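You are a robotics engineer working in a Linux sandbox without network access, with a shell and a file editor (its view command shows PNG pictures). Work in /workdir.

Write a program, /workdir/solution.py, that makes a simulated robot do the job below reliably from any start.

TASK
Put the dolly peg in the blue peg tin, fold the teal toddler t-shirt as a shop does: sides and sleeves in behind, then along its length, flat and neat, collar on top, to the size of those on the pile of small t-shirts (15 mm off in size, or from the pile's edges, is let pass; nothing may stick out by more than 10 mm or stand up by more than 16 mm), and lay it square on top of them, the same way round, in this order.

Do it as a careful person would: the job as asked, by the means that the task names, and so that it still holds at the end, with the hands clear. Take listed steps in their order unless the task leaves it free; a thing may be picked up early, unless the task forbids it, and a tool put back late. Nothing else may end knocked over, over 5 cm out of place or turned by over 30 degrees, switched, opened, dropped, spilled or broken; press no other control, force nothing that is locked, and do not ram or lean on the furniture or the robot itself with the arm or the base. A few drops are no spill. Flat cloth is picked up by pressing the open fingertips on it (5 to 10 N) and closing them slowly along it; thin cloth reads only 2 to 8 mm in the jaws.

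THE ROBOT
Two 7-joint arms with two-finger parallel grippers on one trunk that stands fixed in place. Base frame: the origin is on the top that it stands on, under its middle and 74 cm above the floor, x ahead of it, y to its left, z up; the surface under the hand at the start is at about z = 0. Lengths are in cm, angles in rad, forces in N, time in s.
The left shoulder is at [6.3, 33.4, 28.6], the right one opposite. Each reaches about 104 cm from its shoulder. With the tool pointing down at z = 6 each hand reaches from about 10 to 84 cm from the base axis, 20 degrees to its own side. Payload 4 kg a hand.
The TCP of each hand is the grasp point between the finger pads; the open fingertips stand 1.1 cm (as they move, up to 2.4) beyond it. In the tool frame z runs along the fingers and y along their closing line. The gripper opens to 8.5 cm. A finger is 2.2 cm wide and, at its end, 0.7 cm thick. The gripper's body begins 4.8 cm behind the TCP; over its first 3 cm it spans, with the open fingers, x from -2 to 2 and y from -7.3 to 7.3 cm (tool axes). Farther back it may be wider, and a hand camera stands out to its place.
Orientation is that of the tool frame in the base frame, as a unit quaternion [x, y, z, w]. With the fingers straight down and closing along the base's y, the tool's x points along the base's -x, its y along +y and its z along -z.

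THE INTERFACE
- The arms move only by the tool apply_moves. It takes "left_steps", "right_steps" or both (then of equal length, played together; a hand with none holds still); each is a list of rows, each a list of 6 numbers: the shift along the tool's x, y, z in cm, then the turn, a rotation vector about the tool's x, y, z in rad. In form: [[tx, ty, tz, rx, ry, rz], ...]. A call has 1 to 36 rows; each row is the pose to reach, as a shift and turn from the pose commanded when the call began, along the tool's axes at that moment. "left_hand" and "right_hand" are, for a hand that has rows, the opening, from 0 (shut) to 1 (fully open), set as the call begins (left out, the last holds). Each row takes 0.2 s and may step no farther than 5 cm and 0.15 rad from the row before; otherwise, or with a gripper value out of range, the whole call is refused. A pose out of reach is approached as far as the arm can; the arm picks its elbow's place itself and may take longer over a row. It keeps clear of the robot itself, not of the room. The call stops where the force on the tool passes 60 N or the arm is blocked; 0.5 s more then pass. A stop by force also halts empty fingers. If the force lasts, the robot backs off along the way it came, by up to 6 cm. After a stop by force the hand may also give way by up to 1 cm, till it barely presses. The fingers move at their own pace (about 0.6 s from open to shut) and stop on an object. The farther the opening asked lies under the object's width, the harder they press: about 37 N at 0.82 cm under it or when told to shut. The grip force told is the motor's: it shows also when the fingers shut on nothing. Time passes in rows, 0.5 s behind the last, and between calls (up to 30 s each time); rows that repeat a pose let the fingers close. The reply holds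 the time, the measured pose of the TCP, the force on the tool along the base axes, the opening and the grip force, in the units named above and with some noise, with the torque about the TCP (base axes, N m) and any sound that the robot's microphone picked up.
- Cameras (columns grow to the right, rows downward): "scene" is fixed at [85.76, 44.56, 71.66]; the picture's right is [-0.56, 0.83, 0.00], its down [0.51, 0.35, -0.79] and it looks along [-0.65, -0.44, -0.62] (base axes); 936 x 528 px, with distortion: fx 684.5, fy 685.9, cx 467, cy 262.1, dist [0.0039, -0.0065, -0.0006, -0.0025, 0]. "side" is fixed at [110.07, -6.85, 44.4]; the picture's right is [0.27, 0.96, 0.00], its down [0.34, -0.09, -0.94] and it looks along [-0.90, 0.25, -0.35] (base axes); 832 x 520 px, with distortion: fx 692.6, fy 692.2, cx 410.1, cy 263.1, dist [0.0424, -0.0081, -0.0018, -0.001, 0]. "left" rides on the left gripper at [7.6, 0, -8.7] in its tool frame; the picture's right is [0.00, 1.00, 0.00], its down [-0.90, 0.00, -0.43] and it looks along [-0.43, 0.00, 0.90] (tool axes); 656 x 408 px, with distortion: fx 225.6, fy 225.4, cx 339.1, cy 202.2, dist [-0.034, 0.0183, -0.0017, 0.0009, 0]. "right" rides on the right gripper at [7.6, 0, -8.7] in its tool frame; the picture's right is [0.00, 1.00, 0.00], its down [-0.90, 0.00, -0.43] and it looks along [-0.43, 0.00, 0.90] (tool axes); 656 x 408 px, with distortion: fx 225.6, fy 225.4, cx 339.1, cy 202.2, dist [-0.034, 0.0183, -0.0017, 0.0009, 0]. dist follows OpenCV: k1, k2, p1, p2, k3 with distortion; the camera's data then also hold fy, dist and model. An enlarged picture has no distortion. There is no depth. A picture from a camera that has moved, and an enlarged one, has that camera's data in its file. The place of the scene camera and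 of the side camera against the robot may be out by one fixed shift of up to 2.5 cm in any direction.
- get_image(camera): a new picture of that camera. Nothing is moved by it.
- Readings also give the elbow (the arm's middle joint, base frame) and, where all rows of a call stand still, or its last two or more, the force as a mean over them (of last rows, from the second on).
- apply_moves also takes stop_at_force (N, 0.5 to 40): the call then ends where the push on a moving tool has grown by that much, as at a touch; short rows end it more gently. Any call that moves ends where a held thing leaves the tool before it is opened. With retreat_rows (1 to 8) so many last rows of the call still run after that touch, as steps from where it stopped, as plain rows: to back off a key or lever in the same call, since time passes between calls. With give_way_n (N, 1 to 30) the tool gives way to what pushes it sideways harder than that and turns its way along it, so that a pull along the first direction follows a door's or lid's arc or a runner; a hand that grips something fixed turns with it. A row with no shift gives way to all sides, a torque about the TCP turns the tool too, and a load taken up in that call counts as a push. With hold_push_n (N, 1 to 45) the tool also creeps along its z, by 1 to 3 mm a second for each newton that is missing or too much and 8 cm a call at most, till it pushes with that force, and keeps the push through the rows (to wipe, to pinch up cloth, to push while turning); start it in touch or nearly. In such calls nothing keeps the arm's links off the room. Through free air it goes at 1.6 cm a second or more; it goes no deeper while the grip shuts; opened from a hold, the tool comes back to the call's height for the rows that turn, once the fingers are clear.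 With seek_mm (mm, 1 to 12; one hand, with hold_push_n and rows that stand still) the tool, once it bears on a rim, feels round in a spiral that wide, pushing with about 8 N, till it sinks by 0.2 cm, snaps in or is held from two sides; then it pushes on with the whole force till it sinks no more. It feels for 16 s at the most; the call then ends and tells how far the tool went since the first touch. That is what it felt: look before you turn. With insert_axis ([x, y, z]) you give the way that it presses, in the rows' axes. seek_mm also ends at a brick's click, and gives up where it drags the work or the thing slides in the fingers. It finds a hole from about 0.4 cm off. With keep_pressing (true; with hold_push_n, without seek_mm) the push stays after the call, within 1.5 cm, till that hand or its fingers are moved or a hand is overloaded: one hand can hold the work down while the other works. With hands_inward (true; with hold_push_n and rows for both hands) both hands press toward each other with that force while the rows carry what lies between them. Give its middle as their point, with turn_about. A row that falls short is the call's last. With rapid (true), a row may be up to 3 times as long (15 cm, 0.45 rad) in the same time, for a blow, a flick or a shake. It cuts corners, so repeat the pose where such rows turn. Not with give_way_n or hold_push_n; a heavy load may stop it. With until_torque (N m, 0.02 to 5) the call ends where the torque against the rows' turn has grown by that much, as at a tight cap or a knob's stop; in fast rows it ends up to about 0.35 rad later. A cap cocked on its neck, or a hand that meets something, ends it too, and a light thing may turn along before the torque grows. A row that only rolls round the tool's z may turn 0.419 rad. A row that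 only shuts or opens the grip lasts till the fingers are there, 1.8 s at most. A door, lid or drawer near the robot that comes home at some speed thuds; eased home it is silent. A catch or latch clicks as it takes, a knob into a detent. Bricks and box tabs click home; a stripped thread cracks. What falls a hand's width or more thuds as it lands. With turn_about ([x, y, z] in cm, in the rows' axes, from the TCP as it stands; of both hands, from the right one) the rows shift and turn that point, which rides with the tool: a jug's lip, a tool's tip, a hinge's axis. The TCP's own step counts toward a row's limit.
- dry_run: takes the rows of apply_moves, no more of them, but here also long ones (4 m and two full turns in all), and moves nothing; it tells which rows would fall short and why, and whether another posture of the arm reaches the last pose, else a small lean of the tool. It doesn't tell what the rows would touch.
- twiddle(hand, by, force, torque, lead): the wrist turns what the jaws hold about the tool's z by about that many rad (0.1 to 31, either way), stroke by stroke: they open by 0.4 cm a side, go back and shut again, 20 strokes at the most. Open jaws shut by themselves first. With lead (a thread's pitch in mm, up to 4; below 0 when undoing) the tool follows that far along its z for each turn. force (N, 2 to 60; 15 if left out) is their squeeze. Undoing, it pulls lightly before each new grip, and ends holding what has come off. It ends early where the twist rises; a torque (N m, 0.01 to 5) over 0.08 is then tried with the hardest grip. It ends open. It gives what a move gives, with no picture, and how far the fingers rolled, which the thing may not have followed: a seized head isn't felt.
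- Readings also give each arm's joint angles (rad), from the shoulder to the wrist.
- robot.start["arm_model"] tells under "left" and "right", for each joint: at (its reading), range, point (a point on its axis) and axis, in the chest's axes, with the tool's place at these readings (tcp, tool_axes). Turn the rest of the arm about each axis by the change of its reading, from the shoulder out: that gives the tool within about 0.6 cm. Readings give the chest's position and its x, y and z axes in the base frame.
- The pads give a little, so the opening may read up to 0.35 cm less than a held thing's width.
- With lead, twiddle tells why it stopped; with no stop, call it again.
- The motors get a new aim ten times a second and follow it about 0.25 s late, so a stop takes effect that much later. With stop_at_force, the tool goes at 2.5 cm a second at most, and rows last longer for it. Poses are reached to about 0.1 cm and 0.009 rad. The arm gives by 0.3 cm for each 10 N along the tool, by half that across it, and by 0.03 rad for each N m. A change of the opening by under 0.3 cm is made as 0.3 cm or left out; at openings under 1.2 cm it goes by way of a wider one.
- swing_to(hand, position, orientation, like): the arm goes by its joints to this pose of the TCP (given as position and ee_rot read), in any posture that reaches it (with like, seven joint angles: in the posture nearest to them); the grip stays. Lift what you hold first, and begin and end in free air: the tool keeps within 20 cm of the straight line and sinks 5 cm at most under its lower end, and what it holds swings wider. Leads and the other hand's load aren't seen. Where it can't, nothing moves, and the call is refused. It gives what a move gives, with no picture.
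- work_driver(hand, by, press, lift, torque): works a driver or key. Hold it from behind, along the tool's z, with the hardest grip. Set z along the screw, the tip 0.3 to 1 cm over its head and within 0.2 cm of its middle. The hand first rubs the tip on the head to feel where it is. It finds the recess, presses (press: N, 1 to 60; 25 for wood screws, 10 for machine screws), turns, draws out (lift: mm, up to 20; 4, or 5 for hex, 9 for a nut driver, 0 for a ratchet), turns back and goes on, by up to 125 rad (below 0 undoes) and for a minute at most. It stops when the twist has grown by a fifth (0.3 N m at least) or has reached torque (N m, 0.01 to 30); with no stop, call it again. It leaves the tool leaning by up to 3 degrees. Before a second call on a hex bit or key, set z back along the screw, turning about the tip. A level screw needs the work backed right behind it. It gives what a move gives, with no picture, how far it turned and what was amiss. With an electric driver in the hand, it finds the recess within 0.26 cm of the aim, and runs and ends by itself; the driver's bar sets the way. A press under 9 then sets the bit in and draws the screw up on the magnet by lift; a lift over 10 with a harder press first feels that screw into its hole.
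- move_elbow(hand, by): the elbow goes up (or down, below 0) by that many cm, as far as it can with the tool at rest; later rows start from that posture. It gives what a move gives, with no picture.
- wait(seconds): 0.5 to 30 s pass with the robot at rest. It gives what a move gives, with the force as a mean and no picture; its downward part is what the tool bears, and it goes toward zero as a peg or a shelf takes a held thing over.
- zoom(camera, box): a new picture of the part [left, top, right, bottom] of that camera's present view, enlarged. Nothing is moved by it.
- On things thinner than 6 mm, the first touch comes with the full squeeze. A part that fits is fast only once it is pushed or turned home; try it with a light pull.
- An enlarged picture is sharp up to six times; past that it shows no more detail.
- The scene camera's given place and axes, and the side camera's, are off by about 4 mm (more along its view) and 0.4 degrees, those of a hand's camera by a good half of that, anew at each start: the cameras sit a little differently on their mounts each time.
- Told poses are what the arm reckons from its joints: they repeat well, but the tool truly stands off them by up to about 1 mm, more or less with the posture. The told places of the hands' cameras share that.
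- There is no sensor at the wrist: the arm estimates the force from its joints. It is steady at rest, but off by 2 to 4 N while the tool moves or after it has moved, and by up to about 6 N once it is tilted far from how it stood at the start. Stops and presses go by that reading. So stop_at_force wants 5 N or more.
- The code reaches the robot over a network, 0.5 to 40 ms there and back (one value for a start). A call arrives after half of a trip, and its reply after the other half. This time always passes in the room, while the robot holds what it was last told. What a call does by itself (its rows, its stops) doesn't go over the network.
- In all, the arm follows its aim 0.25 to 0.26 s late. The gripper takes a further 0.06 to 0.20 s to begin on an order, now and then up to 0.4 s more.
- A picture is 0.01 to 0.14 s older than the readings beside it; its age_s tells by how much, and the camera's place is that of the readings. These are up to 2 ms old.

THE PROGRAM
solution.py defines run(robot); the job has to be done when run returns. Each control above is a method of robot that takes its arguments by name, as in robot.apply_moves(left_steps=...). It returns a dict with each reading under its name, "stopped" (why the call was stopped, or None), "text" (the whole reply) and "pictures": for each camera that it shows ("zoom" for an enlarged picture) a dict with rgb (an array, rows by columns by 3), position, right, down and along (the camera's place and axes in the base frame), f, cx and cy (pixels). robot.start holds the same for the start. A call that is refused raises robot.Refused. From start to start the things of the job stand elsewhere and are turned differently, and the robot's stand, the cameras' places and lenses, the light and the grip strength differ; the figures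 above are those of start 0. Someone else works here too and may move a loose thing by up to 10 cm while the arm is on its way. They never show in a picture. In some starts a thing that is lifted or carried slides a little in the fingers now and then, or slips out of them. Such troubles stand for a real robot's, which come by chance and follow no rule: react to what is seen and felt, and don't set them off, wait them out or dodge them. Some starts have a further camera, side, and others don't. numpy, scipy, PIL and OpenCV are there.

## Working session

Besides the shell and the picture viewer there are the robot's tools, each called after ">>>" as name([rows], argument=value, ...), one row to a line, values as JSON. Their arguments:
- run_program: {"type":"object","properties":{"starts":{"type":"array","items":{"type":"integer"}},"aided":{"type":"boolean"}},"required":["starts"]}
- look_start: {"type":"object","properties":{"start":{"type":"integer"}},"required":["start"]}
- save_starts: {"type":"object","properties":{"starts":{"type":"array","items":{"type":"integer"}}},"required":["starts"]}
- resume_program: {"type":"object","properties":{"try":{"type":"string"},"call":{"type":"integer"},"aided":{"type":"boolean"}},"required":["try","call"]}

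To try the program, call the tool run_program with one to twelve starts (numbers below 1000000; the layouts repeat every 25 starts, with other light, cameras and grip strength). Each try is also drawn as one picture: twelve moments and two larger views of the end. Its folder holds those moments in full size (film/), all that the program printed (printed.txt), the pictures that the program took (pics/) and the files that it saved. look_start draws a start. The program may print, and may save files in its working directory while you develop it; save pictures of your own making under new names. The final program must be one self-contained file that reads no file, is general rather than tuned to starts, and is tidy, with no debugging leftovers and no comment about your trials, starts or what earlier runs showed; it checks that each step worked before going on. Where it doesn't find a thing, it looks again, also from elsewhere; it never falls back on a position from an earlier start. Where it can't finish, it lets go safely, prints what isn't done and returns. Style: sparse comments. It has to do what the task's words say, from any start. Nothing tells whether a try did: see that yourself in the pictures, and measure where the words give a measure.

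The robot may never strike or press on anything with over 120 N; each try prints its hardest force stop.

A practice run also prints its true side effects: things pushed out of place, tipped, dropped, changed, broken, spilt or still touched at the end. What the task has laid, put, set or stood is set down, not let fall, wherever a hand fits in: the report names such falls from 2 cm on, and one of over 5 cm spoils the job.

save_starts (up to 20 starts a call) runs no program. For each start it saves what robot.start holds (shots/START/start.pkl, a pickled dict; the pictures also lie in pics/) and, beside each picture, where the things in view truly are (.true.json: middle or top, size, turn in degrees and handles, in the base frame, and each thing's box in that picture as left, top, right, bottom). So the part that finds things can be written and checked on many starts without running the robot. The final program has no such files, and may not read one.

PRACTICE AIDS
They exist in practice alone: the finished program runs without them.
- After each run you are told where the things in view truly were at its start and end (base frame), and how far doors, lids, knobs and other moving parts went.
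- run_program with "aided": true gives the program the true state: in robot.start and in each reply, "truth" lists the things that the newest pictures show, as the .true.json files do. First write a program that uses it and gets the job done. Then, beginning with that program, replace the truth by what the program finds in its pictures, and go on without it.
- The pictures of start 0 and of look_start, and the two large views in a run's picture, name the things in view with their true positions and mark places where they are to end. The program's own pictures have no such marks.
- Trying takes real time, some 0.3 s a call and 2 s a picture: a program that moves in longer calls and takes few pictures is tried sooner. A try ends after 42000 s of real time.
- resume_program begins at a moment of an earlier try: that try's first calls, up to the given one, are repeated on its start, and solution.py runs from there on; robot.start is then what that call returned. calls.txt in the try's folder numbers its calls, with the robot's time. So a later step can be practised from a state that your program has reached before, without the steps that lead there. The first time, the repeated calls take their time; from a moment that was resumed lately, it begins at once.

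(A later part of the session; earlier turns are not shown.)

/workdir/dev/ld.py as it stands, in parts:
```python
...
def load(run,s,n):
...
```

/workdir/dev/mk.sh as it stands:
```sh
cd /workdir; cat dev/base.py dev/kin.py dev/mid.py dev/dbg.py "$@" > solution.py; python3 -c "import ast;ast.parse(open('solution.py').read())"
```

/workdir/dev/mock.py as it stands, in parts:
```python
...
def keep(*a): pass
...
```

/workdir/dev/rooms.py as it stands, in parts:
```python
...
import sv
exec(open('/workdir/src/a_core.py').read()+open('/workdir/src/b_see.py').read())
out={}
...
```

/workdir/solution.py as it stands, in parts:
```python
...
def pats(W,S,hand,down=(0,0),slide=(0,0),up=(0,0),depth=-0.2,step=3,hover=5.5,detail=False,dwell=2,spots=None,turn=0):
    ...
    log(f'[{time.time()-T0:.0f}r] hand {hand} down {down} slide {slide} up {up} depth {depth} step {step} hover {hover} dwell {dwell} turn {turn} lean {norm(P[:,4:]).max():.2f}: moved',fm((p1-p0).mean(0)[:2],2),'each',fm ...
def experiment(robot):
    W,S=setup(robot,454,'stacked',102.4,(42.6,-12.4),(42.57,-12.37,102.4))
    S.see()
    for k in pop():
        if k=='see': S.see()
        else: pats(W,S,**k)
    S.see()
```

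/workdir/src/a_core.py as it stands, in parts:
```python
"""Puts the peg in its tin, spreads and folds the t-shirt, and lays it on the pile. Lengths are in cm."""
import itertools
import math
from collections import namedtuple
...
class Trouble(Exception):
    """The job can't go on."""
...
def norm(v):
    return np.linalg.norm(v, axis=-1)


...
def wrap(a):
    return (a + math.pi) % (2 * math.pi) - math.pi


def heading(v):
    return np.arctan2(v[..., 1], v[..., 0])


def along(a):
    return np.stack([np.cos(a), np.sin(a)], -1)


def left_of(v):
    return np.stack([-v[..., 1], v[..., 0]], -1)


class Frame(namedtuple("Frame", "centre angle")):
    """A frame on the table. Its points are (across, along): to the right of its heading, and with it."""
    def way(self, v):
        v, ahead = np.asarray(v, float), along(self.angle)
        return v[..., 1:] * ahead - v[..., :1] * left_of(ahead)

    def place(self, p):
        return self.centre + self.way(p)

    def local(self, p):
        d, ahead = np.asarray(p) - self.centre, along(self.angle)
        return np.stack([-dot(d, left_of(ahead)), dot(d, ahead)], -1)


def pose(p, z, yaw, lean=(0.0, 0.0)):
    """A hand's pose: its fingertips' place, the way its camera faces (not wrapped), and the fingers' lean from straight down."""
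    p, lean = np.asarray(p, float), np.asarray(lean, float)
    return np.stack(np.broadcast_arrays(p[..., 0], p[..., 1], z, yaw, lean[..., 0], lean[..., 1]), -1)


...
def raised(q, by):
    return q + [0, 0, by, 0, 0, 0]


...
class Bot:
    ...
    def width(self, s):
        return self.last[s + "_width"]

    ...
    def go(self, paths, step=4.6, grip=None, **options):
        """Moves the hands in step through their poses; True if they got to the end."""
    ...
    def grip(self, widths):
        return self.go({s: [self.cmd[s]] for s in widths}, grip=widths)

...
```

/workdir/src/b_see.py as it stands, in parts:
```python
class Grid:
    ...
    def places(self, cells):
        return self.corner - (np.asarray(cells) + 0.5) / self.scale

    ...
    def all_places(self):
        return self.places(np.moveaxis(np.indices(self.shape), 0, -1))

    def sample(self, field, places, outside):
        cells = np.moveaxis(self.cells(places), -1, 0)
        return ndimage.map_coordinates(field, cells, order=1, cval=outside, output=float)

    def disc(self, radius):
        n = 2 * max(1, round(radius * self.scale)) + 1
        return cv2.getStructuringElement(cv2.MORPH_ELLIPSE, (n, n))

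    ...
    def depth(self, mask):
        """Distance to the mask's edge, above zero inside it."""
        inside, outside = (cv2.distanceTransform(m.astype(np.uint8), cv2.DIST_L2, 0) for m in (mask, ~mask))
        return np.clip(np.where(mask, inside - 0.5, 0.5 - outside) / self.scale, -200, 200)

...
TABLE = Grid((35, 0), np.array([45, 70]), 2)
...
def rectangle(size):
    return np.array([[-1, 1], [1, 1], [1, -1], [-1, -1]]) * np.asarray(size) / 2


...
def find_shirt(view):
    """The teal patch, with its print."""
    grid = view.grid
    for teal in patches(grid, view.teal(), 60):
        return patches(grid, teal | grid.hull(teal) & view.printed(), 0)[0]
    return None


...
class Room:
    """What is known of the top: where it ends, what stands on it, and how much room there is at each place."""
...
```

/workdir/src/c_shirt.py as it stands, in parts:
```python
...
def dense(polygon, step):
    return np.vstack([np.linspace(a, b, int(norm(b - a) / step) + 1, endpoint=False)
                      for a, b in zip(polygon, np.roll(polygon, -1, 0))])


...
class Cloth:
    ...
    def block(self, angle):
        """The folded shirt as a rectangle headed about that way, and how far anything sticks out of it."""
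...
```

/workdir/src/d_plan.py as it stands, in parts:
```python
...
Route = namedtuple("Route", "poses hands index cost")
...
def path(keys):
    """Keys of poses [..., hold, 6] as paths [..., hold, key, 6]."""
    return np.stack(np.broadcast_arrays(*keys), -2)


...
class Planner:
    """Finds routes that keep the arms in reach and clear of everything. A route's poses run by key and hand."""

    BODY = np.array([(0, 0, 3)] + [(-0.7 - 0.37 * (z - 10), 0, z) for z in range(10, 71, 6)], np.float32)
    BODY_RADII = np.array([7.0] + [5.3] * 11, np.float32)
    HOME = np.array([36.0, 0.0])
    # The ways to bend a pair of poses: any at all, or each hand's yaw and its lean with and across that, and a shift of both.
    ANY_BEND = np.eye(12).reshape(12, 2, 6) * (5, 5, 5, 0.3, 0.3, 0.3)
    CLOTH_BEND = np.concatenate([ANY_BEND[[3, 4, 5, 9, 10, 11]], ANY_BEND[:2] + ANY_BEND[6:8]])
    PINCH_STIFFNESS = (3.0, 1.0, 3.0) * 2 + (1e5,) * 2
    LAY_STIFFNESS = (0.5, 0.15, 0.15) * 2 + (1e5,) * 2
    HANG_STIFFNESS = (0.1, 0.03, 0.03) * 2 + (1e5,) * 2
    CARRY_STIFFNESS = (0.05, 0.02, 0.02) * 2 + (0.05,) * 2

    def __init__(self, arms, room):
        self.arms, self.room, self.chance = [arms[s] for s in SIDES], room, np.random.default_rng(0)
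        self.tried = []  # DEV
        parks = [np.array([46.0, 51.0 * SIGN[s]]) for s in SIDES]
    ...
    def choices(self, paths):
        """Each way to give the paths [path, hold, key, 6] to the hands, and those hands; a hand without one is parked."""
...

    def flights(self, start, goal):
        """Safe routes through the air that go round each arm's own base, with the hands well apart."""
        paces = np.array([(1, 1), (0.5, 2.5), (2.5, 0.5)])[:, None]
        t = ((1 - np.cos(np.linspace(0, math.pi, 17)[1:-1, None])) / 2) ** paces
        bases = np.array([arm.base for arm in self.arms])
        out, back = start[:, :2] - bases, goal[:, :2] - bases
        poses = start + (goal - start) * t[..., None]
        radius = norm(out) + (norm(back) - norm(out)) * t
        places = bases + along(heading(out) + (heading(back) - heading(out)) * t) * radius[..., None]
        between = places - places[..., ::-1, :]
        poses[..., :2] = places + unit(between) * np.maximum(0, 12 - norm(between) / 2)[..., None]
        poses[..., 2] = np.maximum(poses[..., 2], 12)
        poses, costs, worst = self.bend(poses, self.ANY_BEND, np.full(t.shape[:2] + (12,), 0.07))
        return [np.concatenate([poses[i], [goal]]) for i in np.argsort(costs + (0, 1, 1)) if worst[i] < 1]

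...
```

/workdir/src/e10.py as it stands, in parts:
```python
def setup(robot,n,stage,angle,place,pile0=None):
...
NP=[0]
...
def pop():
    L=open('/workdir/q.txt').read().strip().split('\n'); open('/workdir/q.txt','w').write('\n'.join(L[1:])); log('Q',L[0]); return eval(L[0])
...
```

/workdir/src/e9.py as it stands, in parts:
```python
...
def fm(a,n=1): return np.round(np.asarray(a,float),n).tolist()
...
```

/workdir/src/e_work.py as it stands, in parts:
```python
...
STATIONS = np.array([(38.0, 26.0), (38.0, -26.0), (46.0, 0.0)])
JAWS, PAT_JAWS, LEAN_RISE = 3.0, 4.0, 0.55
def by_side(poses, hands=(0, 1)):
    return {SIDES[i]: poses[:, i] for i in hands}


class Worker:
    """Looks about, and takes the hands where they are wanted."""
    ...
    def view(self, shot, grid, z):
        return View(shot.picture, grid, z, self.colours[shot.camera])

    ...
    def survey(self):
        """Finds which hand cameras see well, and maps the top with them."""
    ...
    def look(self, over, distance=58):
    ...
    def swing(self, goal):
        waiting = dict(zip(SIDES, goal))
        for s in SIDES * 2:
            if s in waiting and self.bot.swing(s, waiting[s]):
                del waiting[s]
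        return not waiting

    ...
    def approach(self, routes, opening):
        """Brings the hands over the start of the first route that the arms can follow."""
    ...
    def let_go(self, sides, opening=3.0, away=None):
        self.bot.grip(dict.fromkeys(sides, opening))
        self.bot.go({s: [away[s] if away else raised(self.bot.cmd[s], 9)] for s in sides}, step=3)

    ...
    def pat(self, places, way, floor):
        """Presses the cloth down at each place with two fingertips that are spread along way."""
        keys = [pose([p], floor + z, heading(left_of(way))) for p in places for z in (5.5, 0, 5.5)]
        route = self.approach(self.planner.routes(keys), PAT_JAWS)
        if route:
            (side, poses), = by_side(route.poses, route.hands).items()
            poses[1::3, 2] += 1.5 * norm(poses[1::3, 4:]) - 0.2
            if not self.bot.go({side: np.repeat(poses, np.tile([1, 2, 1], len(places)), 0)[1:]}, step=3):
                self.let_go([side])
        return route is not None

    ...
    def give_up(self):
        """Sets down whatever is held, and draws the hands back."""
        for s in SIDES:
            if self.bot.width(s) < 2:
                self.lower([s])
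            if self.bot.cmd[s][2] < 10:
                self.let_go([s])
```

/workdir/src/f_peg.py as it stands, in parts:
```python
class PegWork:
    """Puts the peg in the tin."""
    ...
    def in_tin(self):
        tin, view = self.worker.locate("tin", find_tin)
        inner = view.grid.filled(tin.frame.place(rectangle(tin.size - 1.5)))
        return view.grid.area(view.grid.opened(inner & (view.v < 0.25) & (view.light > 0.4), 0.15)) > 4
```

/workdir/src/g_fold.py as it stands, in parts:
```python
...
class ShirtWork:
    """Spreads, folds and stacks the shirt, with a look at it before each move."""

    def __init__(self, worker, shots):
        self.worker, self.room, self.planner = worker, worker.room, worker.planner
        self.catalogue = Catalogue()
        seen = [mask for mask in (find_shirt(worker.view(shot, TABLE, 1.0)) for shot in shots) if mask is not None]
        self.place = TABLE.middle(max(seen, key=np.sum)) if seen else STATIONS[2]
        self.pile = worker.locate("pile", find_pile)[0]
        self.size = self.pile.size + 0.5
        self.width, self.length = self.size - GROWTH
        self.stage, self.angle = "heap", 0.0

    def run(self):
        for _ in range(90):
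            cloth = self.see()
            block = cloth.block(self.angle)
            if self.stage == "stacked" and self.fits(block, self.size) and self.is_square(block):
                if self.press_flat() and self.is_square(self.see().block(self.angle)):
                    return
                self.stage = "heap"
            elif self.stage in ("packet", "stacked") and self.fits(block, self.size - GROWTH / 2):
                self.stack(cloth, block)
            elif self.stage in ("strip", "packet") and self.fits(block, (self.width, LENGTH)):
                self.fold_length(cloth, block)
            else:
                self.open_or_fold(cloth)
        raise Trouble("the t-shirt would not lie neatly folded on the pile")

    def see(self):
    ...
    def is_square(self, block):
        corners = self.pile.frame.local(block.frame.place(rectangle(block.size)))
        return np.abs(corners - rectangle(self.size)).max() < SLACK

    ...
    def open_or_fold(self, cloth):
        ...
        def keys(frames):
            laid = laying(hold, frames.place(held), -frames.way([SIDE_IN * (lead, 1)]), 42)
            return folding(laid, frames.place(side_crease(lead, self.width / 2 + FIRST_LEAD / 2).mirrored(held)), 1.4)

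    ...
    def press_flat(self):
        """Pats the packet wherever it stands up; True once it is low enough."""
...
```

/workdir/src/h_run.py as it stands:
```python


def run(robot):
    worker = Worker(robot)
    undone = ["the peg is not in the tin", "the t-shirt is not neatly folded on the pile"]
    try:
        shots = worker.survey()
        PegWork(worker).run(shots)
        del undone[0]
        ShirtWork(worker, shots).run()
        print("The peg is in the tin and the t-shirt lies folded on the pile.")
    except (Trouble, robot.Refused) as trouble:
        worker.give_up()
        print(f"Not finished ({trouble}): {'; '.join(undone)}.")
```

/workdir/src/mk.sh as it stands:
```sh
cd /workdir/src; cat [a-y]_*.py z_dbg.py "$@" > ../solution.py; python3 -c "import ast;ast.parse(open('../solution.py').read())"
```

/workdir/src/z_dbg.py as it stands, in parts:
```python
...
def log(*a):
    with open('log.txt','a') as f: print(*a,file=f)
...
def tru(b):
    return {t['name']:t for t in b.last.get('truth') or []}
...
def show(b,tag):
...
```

```bash
cd /workdir; grep -vE "^        tee" runs/031_start454/log.txt | sed -E 's/\| l .*//' | cut -c1-260
```

```text
variant None
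   swing left [32.5, 27.2, 45.8, 2.9, 0.2, -0.0] True
   swing right [32.5, -27.2, 45.8, 3.4, 0.2, 0.0] True
[ 1125r 351.1s] SEE 1 stacked  
        area 331 print 66 block [42.0, -11.9] 105.5 size [17.6, 20.3] ragged 0.4
        corners vs pile [[-0.9, 0.5], [-1.1, 1.5], [0.1, 0.7], [0.2, -0.3]]
Q [dict(hand=1,detail=True),dict(hand=1),dict(hand=1,down=(0.4,0.2)),dict(hand=0),dict(hand=1,slide=(0.4,0.2)),'see',dict(hand=1,step=1.2),dict(hand=1,up=(0.6,0.3)),dict(hand=1,depth=0.5),dict(hand=1,down=(0.8,0.4))]
[ 1157r 358.6s]    GO CUT STOP  
        stopped in row 2 (right hand): the held thing left the tool; the commanded pose is now the measured one
    pat [-5.5, -5.0] top err [-0.09, -0.07, 0.01] low err [-0.37, -0.33, 0.72, 0.01, -0.01, -0.01] F [-10.5, -5.1, 22.6] moved [-0.72, -0.74, 0.0]
[ 1180r 362.2s]    GO CUT STOP  
        stopped in row 2 (right hand): the held thing left the tool; the commanded pose is now the measured one
    pat [0.0, -5.0] top err [-0.01, -0.0, -0.01] low err [0.11, 0.28, 0.63, 0.01, 0.01, 0.01] F [-6.1, 1.0, 14.5] moved [-0.58, -0.68, -0.3]
    pat [5.5, -5.0] top err [0.03, 0.0, -0.03] low err [0.24, 0.03, 0.72, -0.0, 0.01, -0.01] F [-0.4, -4.8, 14.1] moved [-0.2, -0.88, -0.32]
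    pat [5.5, 2.0] top err [0.02, 0.02, -0.02] low err [0.24, 0.12, 0.74, 0.0, 0.01, -0.01] F [-2.1, -0.7, 14.3] moved [0.02, -0.8, -0.38]
    pat [0.0, 2.0] top err [-0.01, -0.01, 0.01] low err [0.11, -0.06, 0.62, -0.0, 0.01, -0.01] F [-3.0, -3.0, 14.9] moved [-0.02, -0.68, -0.46]
    pat [-5.5, 2.0] top err [-0.02, 0.02, 0.01] low err [-0.43, 0.05, 0.73, 0.01, -0.01, -0.0] F [-10.1, -2.6, 23.6] moved [-1.48, -0.86, -0.58]
[1257r] hand 1 down (0, 0) slide (0, 0) up (0, 0) depth -0.2 step 3 hover 5.5 dwell 2 turn 0 lean 0.00: moved [-1.48, -0.86] each [[-1.7, -1.0], [-1.3, -1.2], [-1.9, -0.7], [-1.5, -1.0], [-1.0, -0.4]] top 7.7 7.4
[1368r] hand 1 down (0, 0) slide (0, 0) up (0, 0) depth -0.2 step 3 hover 5.5 dwell 2 turn 0 lean 0.00: moved [-0.46, -0.5] each [[-0.6, -0.5], [-0.3, -0.5], [-0.5, -0.4], [-0.5, -0.6], [-0.4, -0.5]] top 7.4 6.9
[1479r] hand 1 down (0.4, 0.2) slide (0, 0) up (0, 0) depth -0.2 step 3 hover 5.5 dwell 2 turn 0 lean 0.00: moved [-0.2, -0.6] each [[-0.2, -0.6], [-0.2, -0.5], [-0.3, -0.6], [-0.2, -0.6], [-0.1, -0.7]] top 6.9 6.8
[1590r] hand 0 down (0, 0) slide (0, 0) up (0, 0) depth -0.2 step 3 hover 5.5 dwell 2 turn 0 lean 0.00: moved [-0.06, -0.4] each [[-0.1, -0.4], [0.0, -0.3], [-0.1, -0.4], [-0.1, -0.5], [0.0, -0.4]] top 6.8 6.7
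[1707r] hand 1 down (0, 0) slide (0.4, 0.2) up (0, 0) depth -0.2 step 3 hover 5.5 dwell 2 turn 0 lean 0.00: moved [-0.28, -0.82] each [[-0.6, -0.8], [-0.1, -0.8], [-0.1, -0.8], [-0.3, -0.8], [-0.3, -0.9]] top 6.7 6.7
[ 1719r 436.6s] SEE 2 stacked  
        area 314 print 59 block [40.1, -14.9] 101.6 size [17.0, 20.0] ragged 0.2
        corners vs pile [[-2.4, -1.5], [-3.2, -1.8], [-3.5, -2.3], [-2.7, -2.0]]
[1901r] hand 1 down (0, 0) slide (0, 0) up (0, 0) depth -0.2 step 1.2 hover 5.5 dwell 2 turn 0 lean 0.00: moved [-0.06, -0.1] each [[0.0, -0.1], [-0.1, -0.1], [-0.1, -0.1], [-0.1, -0.1], [0.0, -0.1]] top 6.7 6.7
[2021r] hand 1 down (0, 0) slide (0, 0) up (0.6, 0.3) depth -0.2 step 3 hover 5.5 dwell 2 turn 0 lean 0.00: moved [-0.24, -0.54] each [[-0.2, -0.6], [-0.2, -0.5], [-0.3, -0.5], [-0.3, -0.6], [-0.2, -0.5]] top 6.7 6.7
[2150r] hand 1 down (0, 0) slide (0, 0) up (0, 0) depth 0.5 step 3 hover 5.5 dwell 2 turn 0 lean 0.00: moved [-0.04, -0.02] each [[0.0, 0.0], [0.0, 0.0], [0.0, 0.0], [-0.1, -0.1], [-0.1, 0.0]] top 6.7 6.7
[2252r] hand 1 down (0.8, 0.4) slide (0, 0) up (0, 0) depth -0.2 step 3 hover 5.5 dwell 2 turn 0 lean 0.00: moved [0.24, -0.28] each [[-0.1, -0.3], [0.2, -0.2], [0.3, -0.3], [0.2, -0.2], [0.6, -0.4]] top 6.7 6.8
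[ 2257r 509.9s] SEE 3 stacked  
        area 296 print 49 block [39.9, -15.3] 101.4 size [17.1, 18.7] ragged 0.4
        corners vs pile [[-2.7, -2.6], [-3.4, -2.9], [-3.7, -2.1], [-3.0, -1.8]]
end 2257
```

```bash
cd /workdir && python3 - <<'E'
s=open('src/x4.txt').read()
s=s[:s.index('def experiment')]+'''def highs(W,S,n=8,margin=(1.5,3.5)):
    frame=S.pile.frame; bounds=S.pile.size/2-margin
    grid,heights=W.heights(frame.centre,14,Room.LOW+np.arange(-1.5,7,0.1)); places=frame.local(grid.all_places())
    over=np.where((np.abs(places)<S.size/2-0.7).all(-1),np.nan_to_num(heights)-Room.LOW+0.2,0); over=ndimage.grey_opening(over,footprint=grid.disc(0.4))
    log('        thickness',fm(over.max()),'median',fm(np.median(over[over>0]))); NP[0]+=1; keep(f'relief{NP[0]}',(grid.corner,heights,over)); spots=[]
    while over.max()>2.1 and len(spots)<n:
        spot=places[np.unravel_index(over.argmax(),over.shape)]; over[(np.abs(places-spot)<(2.0,3.5)).all(-1)]=0; spots.append(np.clip(spot,-bounds,bounds))
    return sorted(spots,key=heading)
def experiment(robot):
    W,S=setup(robot,454,'stacked',102.4,(42.6,-12.4),(42.57,-12.37,102.4))
    for k in pop():
        if k=='see': S.see()
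        else:
            if k.pop('auto',0): k['spots']=highs(W,S); log('   spots',fm(k['spots']))
            pats(W,S,**k)
    highs(W,S); S.see()
'''
open('src/x4.txt','w').write(s)
E
cat > q.txt <<'E'
[dict(hand=1,auto=1,depth=0.6),dict(hand=1,auto=1,depth=0.6),dict(hand=1,auto=1,depth=0.6),dict(hand=1,depth=0.6,down=(1.0,0)),dict(hand=1,depth=0.6,down=(0,1.0)),dict(hand=1,depth=0.6,slide=(-0.6,0)),dict(hand=1,depth=0.6,slide=(0,-0.6)),dict(hand=1,depth=0.9,slide=(0.6,0)),dict(hand=1,depth=0.9,slide=(0,0.6))]
[dict(hand=1,auto=1,depth=0.25,step=1.5),dict(hand=1,auto=1,depth=0.25,step=1.5),dict(hand=1,auto=1,depth=0.25,step=1.5)]
[dict(hand=1,auto=1,depth=1.0),dict(hand=1,auto=1,depth=1.0),dict(hand=1,auto=1,depth=1.0)]
E
sh src/mk.sh e9.py e10.py x4.txt
```

```text
(no output)
```

>>> resume_program(try="030_start454", call=161, aided=true)

```text
start 454: the program ran to its end; ended at 506 s after 115 calls; force stops 0; side effects: none; picture: runs/032_start454/film.png
truly, at the start (base frame, cm): dolly peg middle [41.3, 8.3, 0.8], turned -19.0 degrees; peg tin top [51.6, 25.3, 0.4], turned -21.0 degrees; teal toddler t-shirt middle [20.9, 2.7, 2.3], its own corners (two of the hem, then the upper outer ends) [[22.0, -6.3, 0.2], [28.5, 0.1, 1.5], [30.2, 7.4, 1.1], [10.4, 0.1, 0.1]], the middle of its top edge [25.2, 13.1, 1.5], 24% lying open; folded red t-shirt middle [42.5, -12.1, 3.0], turned 12.0 degrees; folded cream t-shirt middle [42.7, -11.4, 1.0], turned 10.0 degrees; blue peg tin middle [51.6, 25.3, 1.8], turned -21.0 degrees
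truly, at the end (base frame, cm): dolly peg middle [52.2, 25.2, 1.2], turned -21.0 degrees; peg tin top [51.6, 25.3, 0.4], turned -21.0 degrees; teal toddler t-shirt middle [42.3, -13.3, 5.1], its own corners (two of the hem, then the upper outer ends) [[35.9, -5.0, 4.5], [45.6, -5.7, 4.9], [40.9, -8.8, 4.6], [44.5, -11.9, 5.3]], the middle of its top edge [37.5, -3.6, 4.4], 30% lying open; blue peg tin middle [51.6, 25.3, 1.8], turned -21.0 degrees
```

>>> resume_program(try="030_start454", call=161, aided=true)

```text
start 454: the program ran to its end; ended at 451 s after 76 calls; force stops 0; side effects: none; picture: runs/033_start454/film.png
truly, at the start (base frame, cm): dolly peg middle [41.3, 8.3, 0.8], turned -19.0 degrees; peg tin top [51.6, 25.3, 0.4], turned -21.0 degrees; teal toddler t-shirt middle [20.9, 2.7, 2.3], its own corners (two of the hem, then the upper outer ends) [[22.0, -6.3, 0.2], [28.5, 0.1, 1.5], [30.2, 7.4, 1.1], [10.4, 0.1, 0.1]], the middle of its top edge [25.2, 13.1, 1.5], 24% lying open; folded red t-shirt middle [42.5, -12.1, 3.0], turned 12.0 degrees; folded cream t-shirt middle [42.7, -11.4, 1.0], turned 10.0 degrees; blue peg tin middle [51.6, 25.3, 1.8], turned -21.0 degrees
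truly, at the end (base frame, cm): dolly peg middle [52.2, 25.2, 1.2], turned -21.0 degrees; peg tin top [51.6, 25.3, 0.4], turned -21.0 degrees; teal toddler t-shirt middle [42.1, -13.3, 5.2], its own corners (two of the hem, then the upper outer ends) [[35.5, -5.1, 4.4], [45.2, -6.0, 4.7], [40.9, -8.7, 4.7], [44.3, -12.1, 5.3]], the middle of its top edge [37.4, -3.5, 4.2], 30% lying open; blue peg tin middle [51.6, 25.3, 1.8], turned -21.0 degrees
```

>>> resume_program(try="030_start454", call=161, aided=true)

```text
start 454: the program ran to its end; ended at 421 s after 73 calls; force stops 0; side effects: none; picture: runs/034_start454/film.png
truly, at the start (base frame, cm): dolly peg middle [41.3, 8.3, 0.8], turned -19.0 degrees; peg tin top [51.6, 25.3, 0.4], turned -21.0 degrees; teal toddler t-shirt middle [20.9, 2.7, 2.3], its own corners (two of the hem, then the upper outer ends) [[22.0, -6.3, 0.2], [28.5, 0.1, 1.5], [30.2, 7.4, 1.1], [10.4, 0.1, 0.1]], the middle of its top edge [25.2, 13.1, 1.5], 24% lying open; folded red t-shirt middle [42.5, -12.1, 3.0], turned 12.0 degrees; folded cream t-shirt middle [42.7, -11.4, 1.0], turned 10.0 degrees; blue peg tin middle [51.6, 25.3, 1.8], turned -21.0 degrees
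truly, at the end (base frame, cm): dolly peg middle [52.2, 25.2, 1.2], turned -21.0 degrees; peg tin top [51.6, 25.3, 0.4], turned -21.0 degrees; teal toddler t-shirt middle [42.2, -13.2, 5.2], its own corners (two of the hem, then the upper outer ends) [[35.6, -4.9, 4.4], [45.4, -5.8, 4.6], [41.2, -8.8, 4.6], [44.4, -12.1, 5.4]], the middle of its top edge [37.5, -3.3, 4.3], 30% lying open; blue peg tin middle [51.6, 25.3, 1.8], turned -21.0 degrees
```

```bash
cd /workdir; for r in 032 033 034; do grep -vE "^        tee|^Q|spots" runs/${r}_start454/log.txt | sed -E 's/\| l .*//' | cut -c1-260; done
```

```text
variant None
        thickness 3.8 median 2.8
[119r] hand 1 down (0, 0) slide (0, 0) up (0, 0) depth 0.6 step 3 hover 5.5 dwell 2 turn 0 lean 0.00: moved [-0.18, 0.1] each [[-0.3, 0.1], [0.2, 0.3], [-0.6, -0.2], [-0.2, -0.1], [0.0, 0.4]] top 7.7 7.2
        thickness 3.0 median 2.3
[240r] hand 1 down (0, 0) slide (0, 0) up (0, 0) depth 0.6 step 3 hover 5.5 dwell 2 turn 0 lean 0.00: moved [0.08, -0.06] each [[0.2, -0.3], [0.2, 0.0], [0.0, 0.1], [0.0, 0.0], [0.0, -0.1]] top 7.2 6.9
        thickness 2.9 median 2.2
[334r] hand 1 down (0, 0) slide (0, 0) up (0, 0) depth 0.6 step 3 hover 5.5 dwell 2 turn 0 lean 0.00: moved [-0.02, -0.02] each [[0.0, 0.0], [-0.1, 0.0], [0.0, -0.1], [0.0, 0.0], [0.0, 0.0]] top 6.9 6.9
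[402r] hand 1 down (1.0, 0) slide (0, 0) up (0, 0) depth 0.6 step 3 hover 5.5 dwell 2 turn 0 lean 0.00: moved [0.22, 0.1] each [[0.2, 0.2], [0.1, 0.0], [0.1, 0.1], [0.2, 0.1], [0.5, 0.1]] top 6.9 7.0
[468r] hand 1 down (0, 1.0) slide (0, 0) up (0, 0) depth 0.6 step 3 hover 5.5 dwell 2 turn 0 lean 0.00: moved [-0.04, 0.12] each [[0.0, 0.1], [0.0, 0.1], [-0.1, 0.0], [0.0, 0.2], [-0.1, 0.2]] top 7.0 7.0
[533r] hand 1 down (0, 0) slide (-0.6, 0) up (0, 0) depth 0.6 step 3 hover 5.5 dwell 2 turn 0 lean 0.00: moved [-0.2, -0.08] each [[-0.1, -0.1], [-0.2, -0.1], [-0.1, 0.0], [-0.2, 0.0], [-0.4, -0.2]] top 7.0 6.8
[604r] hand 1 down (0, 0) slide (0, -0.6) up (0, 0) depth 0.6 step 3 hover 5.5 dwell 2 turn 0 lean 0.00: moved [-0.04, -0.2] each [[0.0, -0.1], [0.1, -0.1], [-0.1, -0.2], [0.0, -0.2], [-0.2, -0.4]] top 6.8 7.0
[660r] hand 1 down (0, 0) slide (0.6, 0) up (0, 0) depth 0.9 step 3 hover 5.5 dwell 2 turn 0 lean 0.00: moved [0.1, 0.04] each [[0.0, 0.1], [0.1, 0.0], [0.1, 0.0], [0.1, 0.0], [0.2, 0.1]] top 7.0 7.0
[711r] hand 1 down (0, 0) slide (0, 0.6) up (0, 0) depth 0.9 step 3 hover 5.5 dwell 2 turn 0 lean 0.00: moved [-0.04, 0.1] each [[0.0, 0.0], [-0.1, 0.1], [-0.1, 0.1], [0.0, 0.2], [0.0, 0.1]] top 7.0 7.0
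        thickness 2.9 median 2.1
[  725r 505.9s] SEE 1 stacked  
        area 347 print 68 block [42.1, -12.0] 104.2 size [18.0, 21.1] ragged 0.3
        corners vs pile [[-0.9, 0.9], [-0.7, 1.5], [0.0, -0.1], [-0.2, -0.6]]
end 725
variant None
        thickness 3.7 median 2.7
[127r] hand 1 down (0, 0) slide (0, 0) up (0, 0) depth 0.25 step 1.5 hover 5.5 dwell 2 turn 0 lean 0.00: moved [-0.18, 0.2] each [[-0.3, 0.1], [0.0, 0.2], [-0.6, 0.0], [-0.1, 0.1], [0.1, 0.6]] top 7.7 7.3
        thickness 3.1 median 2.3
[247r] hand 1 down (0, 0) slide (0, 0) up (0, 0) depth 0.25 step 1.5 hover 5.5 dwell 2 turn 0 lean 0.00: moved [-0.06, -0.18] each [[0.0, -0.3], [0.0, -0.2], [-0.1, -0.1], [-0.1, -0.1], [-0.1, -0.2]] top 7.3 7.0
        thickness 2.8 median 2.1
[370r] hand 1 down (0, 0) slide (0, 0) up (0, 0) depth 0.25 step 1.5 hover 5.5 dwell 2 turn 0 lean 0.00: moved [-0.1, 0.0] each [[-0.1, 0.1], [-0.1, 0.0], [-0.1, 0.0], [-0.1, 0.0], [-0.1, -0.1]] top 7.0 6.8
        thickness 2.9 median 2.2
[  383r 450.4s] SEE 1 stacked  
        area 343 print 69 block [41.9, -12.0] 103.5 size [17.8, 21.0] ragged 0.3
        corners vs pile [[-0.8, 1.1], [-0.8, 1.5], [-0.4, -0.0], [-0.4, -0.4]]
end 383
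variant None
        thickness 3.8 median 2.7
[84r] hand 1 down (0, 0) slide (0, 0) up (0, 0) depth 1.0 step 3 hover 5.5 dwell 2 turn 0 lean 0.00: moved [-0.18, 0.14] each [[-0.4, 0.1], [0.0, 0.2], [-0.4, -0.2], [-0.1, 0.0], [0.0, 0.6]] top 7.7 7.1
        thickness 3.1 median 2.3
[161r] hand 1 down (0, 0) slide (0, 0) up (0, 0) depth 1.0 step 3 hover 5.5 dwell 2 turn 0 lean 0.00: moved [0.0, -0.02] each [[0.1, 0.0], [0.1, 0.0], [-0.1, 0.0], [-0.1, 0.0], [0.0, -0.1]] top 7.1 7.0
        thickness 2.9 median 2.3
[247r] hand 1 down (0, 0) slide (0, 0) up (0, 0) depth 1.0 step 3 hover 5.5 dwell 2 turn 0 lean 0.00: moved [0.0, 0.0] each [[0.0, 0.0], [0.0, 0.0], [0.0, 0.0], [0.0, 0.0], [0.0, 0.0]] top 7.0 7.0
        thickness 3.0 median 2.3
[  260r 420.9s] SEE 1 stacked  
        area 346 print 68 block [42.0, -11.9] 104.5 size [17.8, 21.0] ragged 0.3
        corners vs pile [[-0.8, 1.1], [-0.8, 1.7], [-0.0, 0.2], [-0.1, -0.5]]
end 260
```

```bash
cd /workdir && grep -h -A1 "SEE 1 heap" runs/030*/log.txt | grep -oE "top [0-9.]+" | tr '\n' ' '; mkdir -p old3 && cp src/*.py old3/ && python3 - <<'E'
import pickle,glob,json,cv2,numpy as np
print(pickle.load(open('shots/0/start.pkl','rb')).keys())
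print(open(glob.glob('shots/0/*right*.true.json')[0]).read()[:1800] if glob.glob('shots/0/*right*.true.json') else glob.glob('shots/0/*'))
E
ls runs/030_start450/pics | head -30
```

```text
top 6.0 top 6.0 top 6.0 top 6.0 top 6.0 top 6.0 top 6.0 top 6.0 top 6.0 top 6.0 top 6.0 top 6.0 dict_keys(['stopped', 'text', 'time', 'left_position', 'left_ee_rot', 'left_ft_force', 'left_moment', 'left_width', 'left_gripper_force', 'left_joint angles', 'left_elbow', 'right_position', 'right_ee_rot', 'right_ft_force', 'right_moment', 'right_width', 'right_gripper_force', 'right_joint angles', 'right_elbow', 'chest position', 'chest axes', 'pictures', 'arm_model'])
['shots/0/start.pkl', 'shots/0/pics']
000_left.json
000_left.png
000_right.json
000_right.png
000_scene.json
000_scene.png
000_side.json
000_side.png
005_left.json
005_left.png
006_right.json
006_right.png
009_left.json
009_left.png
013_left.json
013_left.png
014_zoom.json
014_zoom.png
018_right.json
018_right.png
019_zoom.json
019_zoom.png
025_left.json
025_left.png
031_left.json
031_left.png
039_left.json
039_left.png
040_zoom.json
040_zoom.png
```

View /workdir/runs/030_start450/pics/040_zoom.png

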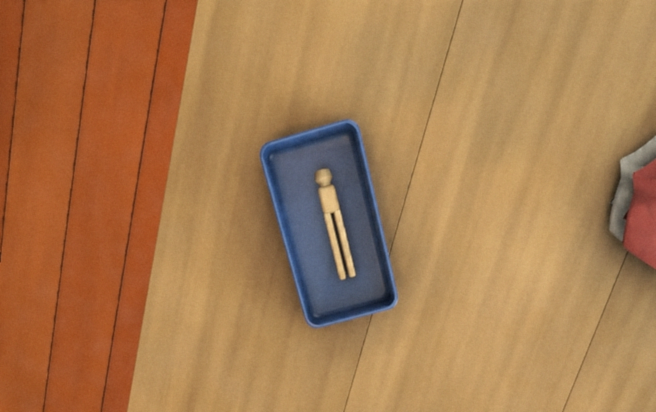

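```bash
cd /workdir && python3 - <<'E'
import re
def sub(f,a,b,n=1):
    s=open(f).read(); assert a in s,(f,a); open(f,'w').write(s.replace(a,b,n))
sub('src/a_core.py','import itertools\n','import contextlib\nimport copy\nimport itertools\n')
sub('src/d_plan.py','PINCH_STIFFNESS = (3.0, 1.0, 3.0)','PINCH_STIFFNESS = (3.0, 0.6, 12.0)')
sub('src/d_plan.py','''    def flights(self''','''    def rigid_routes(self, keys, costs):
        """Like routes, for a load that allows no bending."""
        paths = path(keys)
        poses, hands = self.choices(paths.reshape((-1,) + paths.shape[-3:]))
        faults = self.faults(poses)
        costs = np.broadcast_to(costs, paths.shape[:-3]).ravel() + (faults ** 2).sum((2, 3))
        safe = np.argwhere(faults.max((2, 3)) < 0.8)
        return sorted((Route(poses[c, i], tuple(hands[c].tolist()), i, costs[c, i]) for c, i in safe), key=lambda route: route.cost)

    def flights(self''')
open('src/f_peg.py','a').write('''

class TinWork:
    """Sets the tin aside if it stands where the shirt is to be spread, and puts it back."""

    GRIP_Z, CLEARANCE, ELBOW_ROOM = 1.9, 0.7, 34.0

    def __init__(self, peg):
        self.peg, self.worker, self.bot, self.room = peg, peg.worker, peg.bot, peg.room
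        self.home, self.size = self.room.tin
        self.outline, self.aside = dense(rectangle(self.size), 2.5), False

    def set_aside(self):
        def crowding(frames):
            return np.mean(np.maximum(0, self.ELBOW_ROOM - norm(frames.place(self.outline) - middle)) ** 2, -1)

        room, places = self.room, TABLE.all_places()
        roomy = np.min([room.inside + 2, room.to_posts - 2, room.to_pile + 2, room.to_others], 0) - 0.3 * norm(places - Planner.HOME)
        middle = places.reshape(-1, 2)[roomy.argmax()]
        log('        tin crowding', fm(middle), fm(crowding(room.tin.frame))) if not self.aside else 0  # DEV
        if self.aside or crowding(room.tin.frame) < 20:
            return False
        self.aside = True
        self.bring(self.worker.planner.chance.uniform((0, -65, -1.2), (72, 65, 1.2), (40000, 3)), crowding)
        return True

    def put_back(self):
        def miss(frames):
            return 10 * np.mean(norm(frames.place(self.outline) - self.home.place(self.outline)) ** 2, -1)

        if self.aside:
            spots = self.worker.planner.chance.normal((*self.home.centre, 0), (1, 1, 0.1), (200, 3))
            if miss(self.bring(spots, miss)) > 120:
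                raise Trouble("the tin could not be put back")
            self.aside = False

    def bring(self, spots, judge):
        """Takes the tin to the best of the spots (x, y, turn from home) while that is worth it; gives where it then is."""
        for tries_left in range(4, -1, -1):
            if not self.peg.in_tin():
                self.peg.run(self.worker.survey())
            centre, angle = self.room.tin.frame
            start = Frame(centre, self.home.angle + wrap(2 * (angle - self.home.angle)) / 2)
            routes = self.routes(start, spots, judge) if tries_left and judge(start) > 15 else []
            log('        tin', fm(judge(start)), len(routes), routes and (routes[0].hands, fm(routes[0].cost), fm(routes[0].poses[-1, routes[0].hands[0]], 2), fm(routes[0].poses[2:, routes[0].hands[0], 2].max())))  # DEV
            if not routes or judge(start) < routes[0].cost + 10:
                return start
            self.move(routes)

    def surroundings(self):
        """The room without the tin, and with the shirt as one of its low things."""
        room, shirt = copy.copy(self.room), find_shirt(self.worker.view(self.worker.look(STATIONS[2]), TABLE, 3.0))
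        room.to_low = room.to_pile
        if shirt is not None:
            room.to_low = np.minimum(room.to_pile, -TABLE.depth(shirt))
            room.LOW = 9.5 if (room.to_pile[shirt] < -4).any() else 6.3
        return room

    def routes(self, start, spots, judge):
        """Straight to a spot, held by the middle of a wall, and barely lifted unless something lies in the way."""
        def least(field):
            return TABLE.sample(field, frames.place(self.outline), -9).min(-1)

        room, t = self.surroundings(), np.linspace(0, 1, 9)[:, None, None]
        frames = Frame(spots[:, None, :2], self.home.angle + spots[:, 2:])
        free = least(np.min([room.inside, room.to_posts, room.to_low - 0.5, room.to_others - 2], 0)) > 1.5
        costs = judge(frames) + 0.1 * norm(spots[:, :2] - start.centre) + self.worker.planner.chance.uniform(0, 8, len(spots))
        best = np.flatnonzero(free)[np.argsort(costs[free])[:150]]
        goals = Frame(frames.centre[best], frames.angle[best])
        frames = Frame(start.centre + (goals.centre - start.centre) * t[..., None], start.angle + (goals.angle - start.angle) * t)
        lifts = self.CLEARANCE + room.LOW * ndimage.maximum_filter1d(least(room.to_low) < 0.7, 3, 0)
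        unsafe = (least(np.minimum(room.to_posts, room.to_others)) < 0.7) | (least(room.inside) < -3)
        costs = judge(goals) + 0.1 * norm(goals.centre - start.centre)[:, 0] + 2 * lifts.max(0) + 1000 * unsafe.any(0)
        walls, leans = np.array(list(itertools.product(range(4), (0, 0.3, -0.3, 0.55, -0.55)))).T
        yaws = frames.angle + walls * math.pi / 2
        points = frames.place(along(walls * math.pi / 2) * (self.size / 2 - 0.2))
        held = pose(points, self.GRIP_Z + LEAN_RISE * np.abs(leans), yaws, along(yaws) * leans[:, None])[..., None, :]
        keys = [raised(held[0], 10), held[0], *(held + pose((0, 0), lifts[..., None, None], 0)), raised(held[-1], self.CLEARANCE)]
        routes = Planner(self.bot.arm, room).rigid_routes(keys, costs[:, None] + 10 * leans ** 2 + walls % 2) if len(best) else []
        return [route for route in routes if route.cost < 1000]

    def move(self, routes):
        route = self.worker.approach(routes[:200], 4.0)
        if route:
            (side, poses), = by_side(route.poses, route.hands).items()
            if self.bot.go({side: [raised(poses[1], 3)]}) and self.bot.go({side: [poses[1]]}, step=0.8, stop_at_force=12):
                self.bot.grip({side: 0})
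                show(self.bot, 'tin gripped')  # DEV
                if self.bot.width(side) < 2 and self.bot.go({side: poses[2:]}, step=3):
                    self.bot.go({side: [raised(poses[-1], -self.CLEARANCE - 0.2)]}, step=0.4, stop_at_force=8)
                show(self.bot, f"tin down {tru(self.bot).get('blue peg tin')}")  # DEV
            self.worker.let_go([side], 2.4)
''')
sub('src/g_fold.py','''    def __init__(self, worker, shots):
        self.worker, self.room, self.planner = worker, worker.room, worker.planner''','''    def __init__(self, worker, tin, shots):
        self.worker, self.room, self.planner, self.tin = worker, worker.room, worker.planner, tin''')
sub('src/g_fold.py','''self.is_square(block):
                if self.press_flat() and self.is_square(self.see().block(self.angle)):
                    return''','''self.is_square(block):
                self.tin.put_back()
                if self.press_flat() and self.is_square(self.see().block(self.angle)):
                    return''')
sub('src/g_fold.py','''            else:
                self.open_or_fold(cloth)''','''            elif not self.tin.set_aside():
                self.open_or_fold(cloth)''')
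open('src/h_run.py','w').write('''

def run(robot):
    worker, tin = Worker(robot), None
    undone = ["the peg is not in the tin", "the t-shirt is not neatly folded on the pile"]
    try:
        shots = worker.survey()
        peg = PegWork(worker)
        peg.run(shots)
        del undone[0]
        tin = TinWork(peg)
        ShirtWork(worker, tin, shots).run()
        print("The peg is in the tin and the t-shirt lies folded on the pile.")
    except (Trouble, robot.Refused) as trouble:
        worker.give_up()
        if tin:
            with contextlib.suppress(Trouble, robot.Refused):
                tin.put_back()
            undone += ["the tin is not back in its place"] * tin.aside
        print(f"Not finished ({trouble}): {'; '.join(undone)}.")
''')
sub('src/e_work.py','''            if self.bot.cmd[s][2] < 10:
                self.let_go([s])''','''            if self.bot.cmd[s][2] < 10:
                self.let_go([s])
        self.swing(self.planner.parked)''')
sub('src/e_work.py','''        keys = [pose([p], floor + z, heading(left_of(way))) for p in places for z in (5.5, 0, 5.5)]''','''        keys = [pose([p], floor + z, heading(left_of(way))) for p in places for z in (5.5, 0.9, 5.5)]''')
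sub('src/e_work.py','''            poses[1::3, 2] += 1.5 * norm(poses[1::3, 4:]) - 0.2''','''            poses[1::3, 2] += norm(poses[1::3, 4:])''')
E
grep -n "def raised" -A2 src/a_core.py
```

```text
97:def raised(q, by):
98-    return q + [0, 0, by, 0, 0, 0]
99-
```

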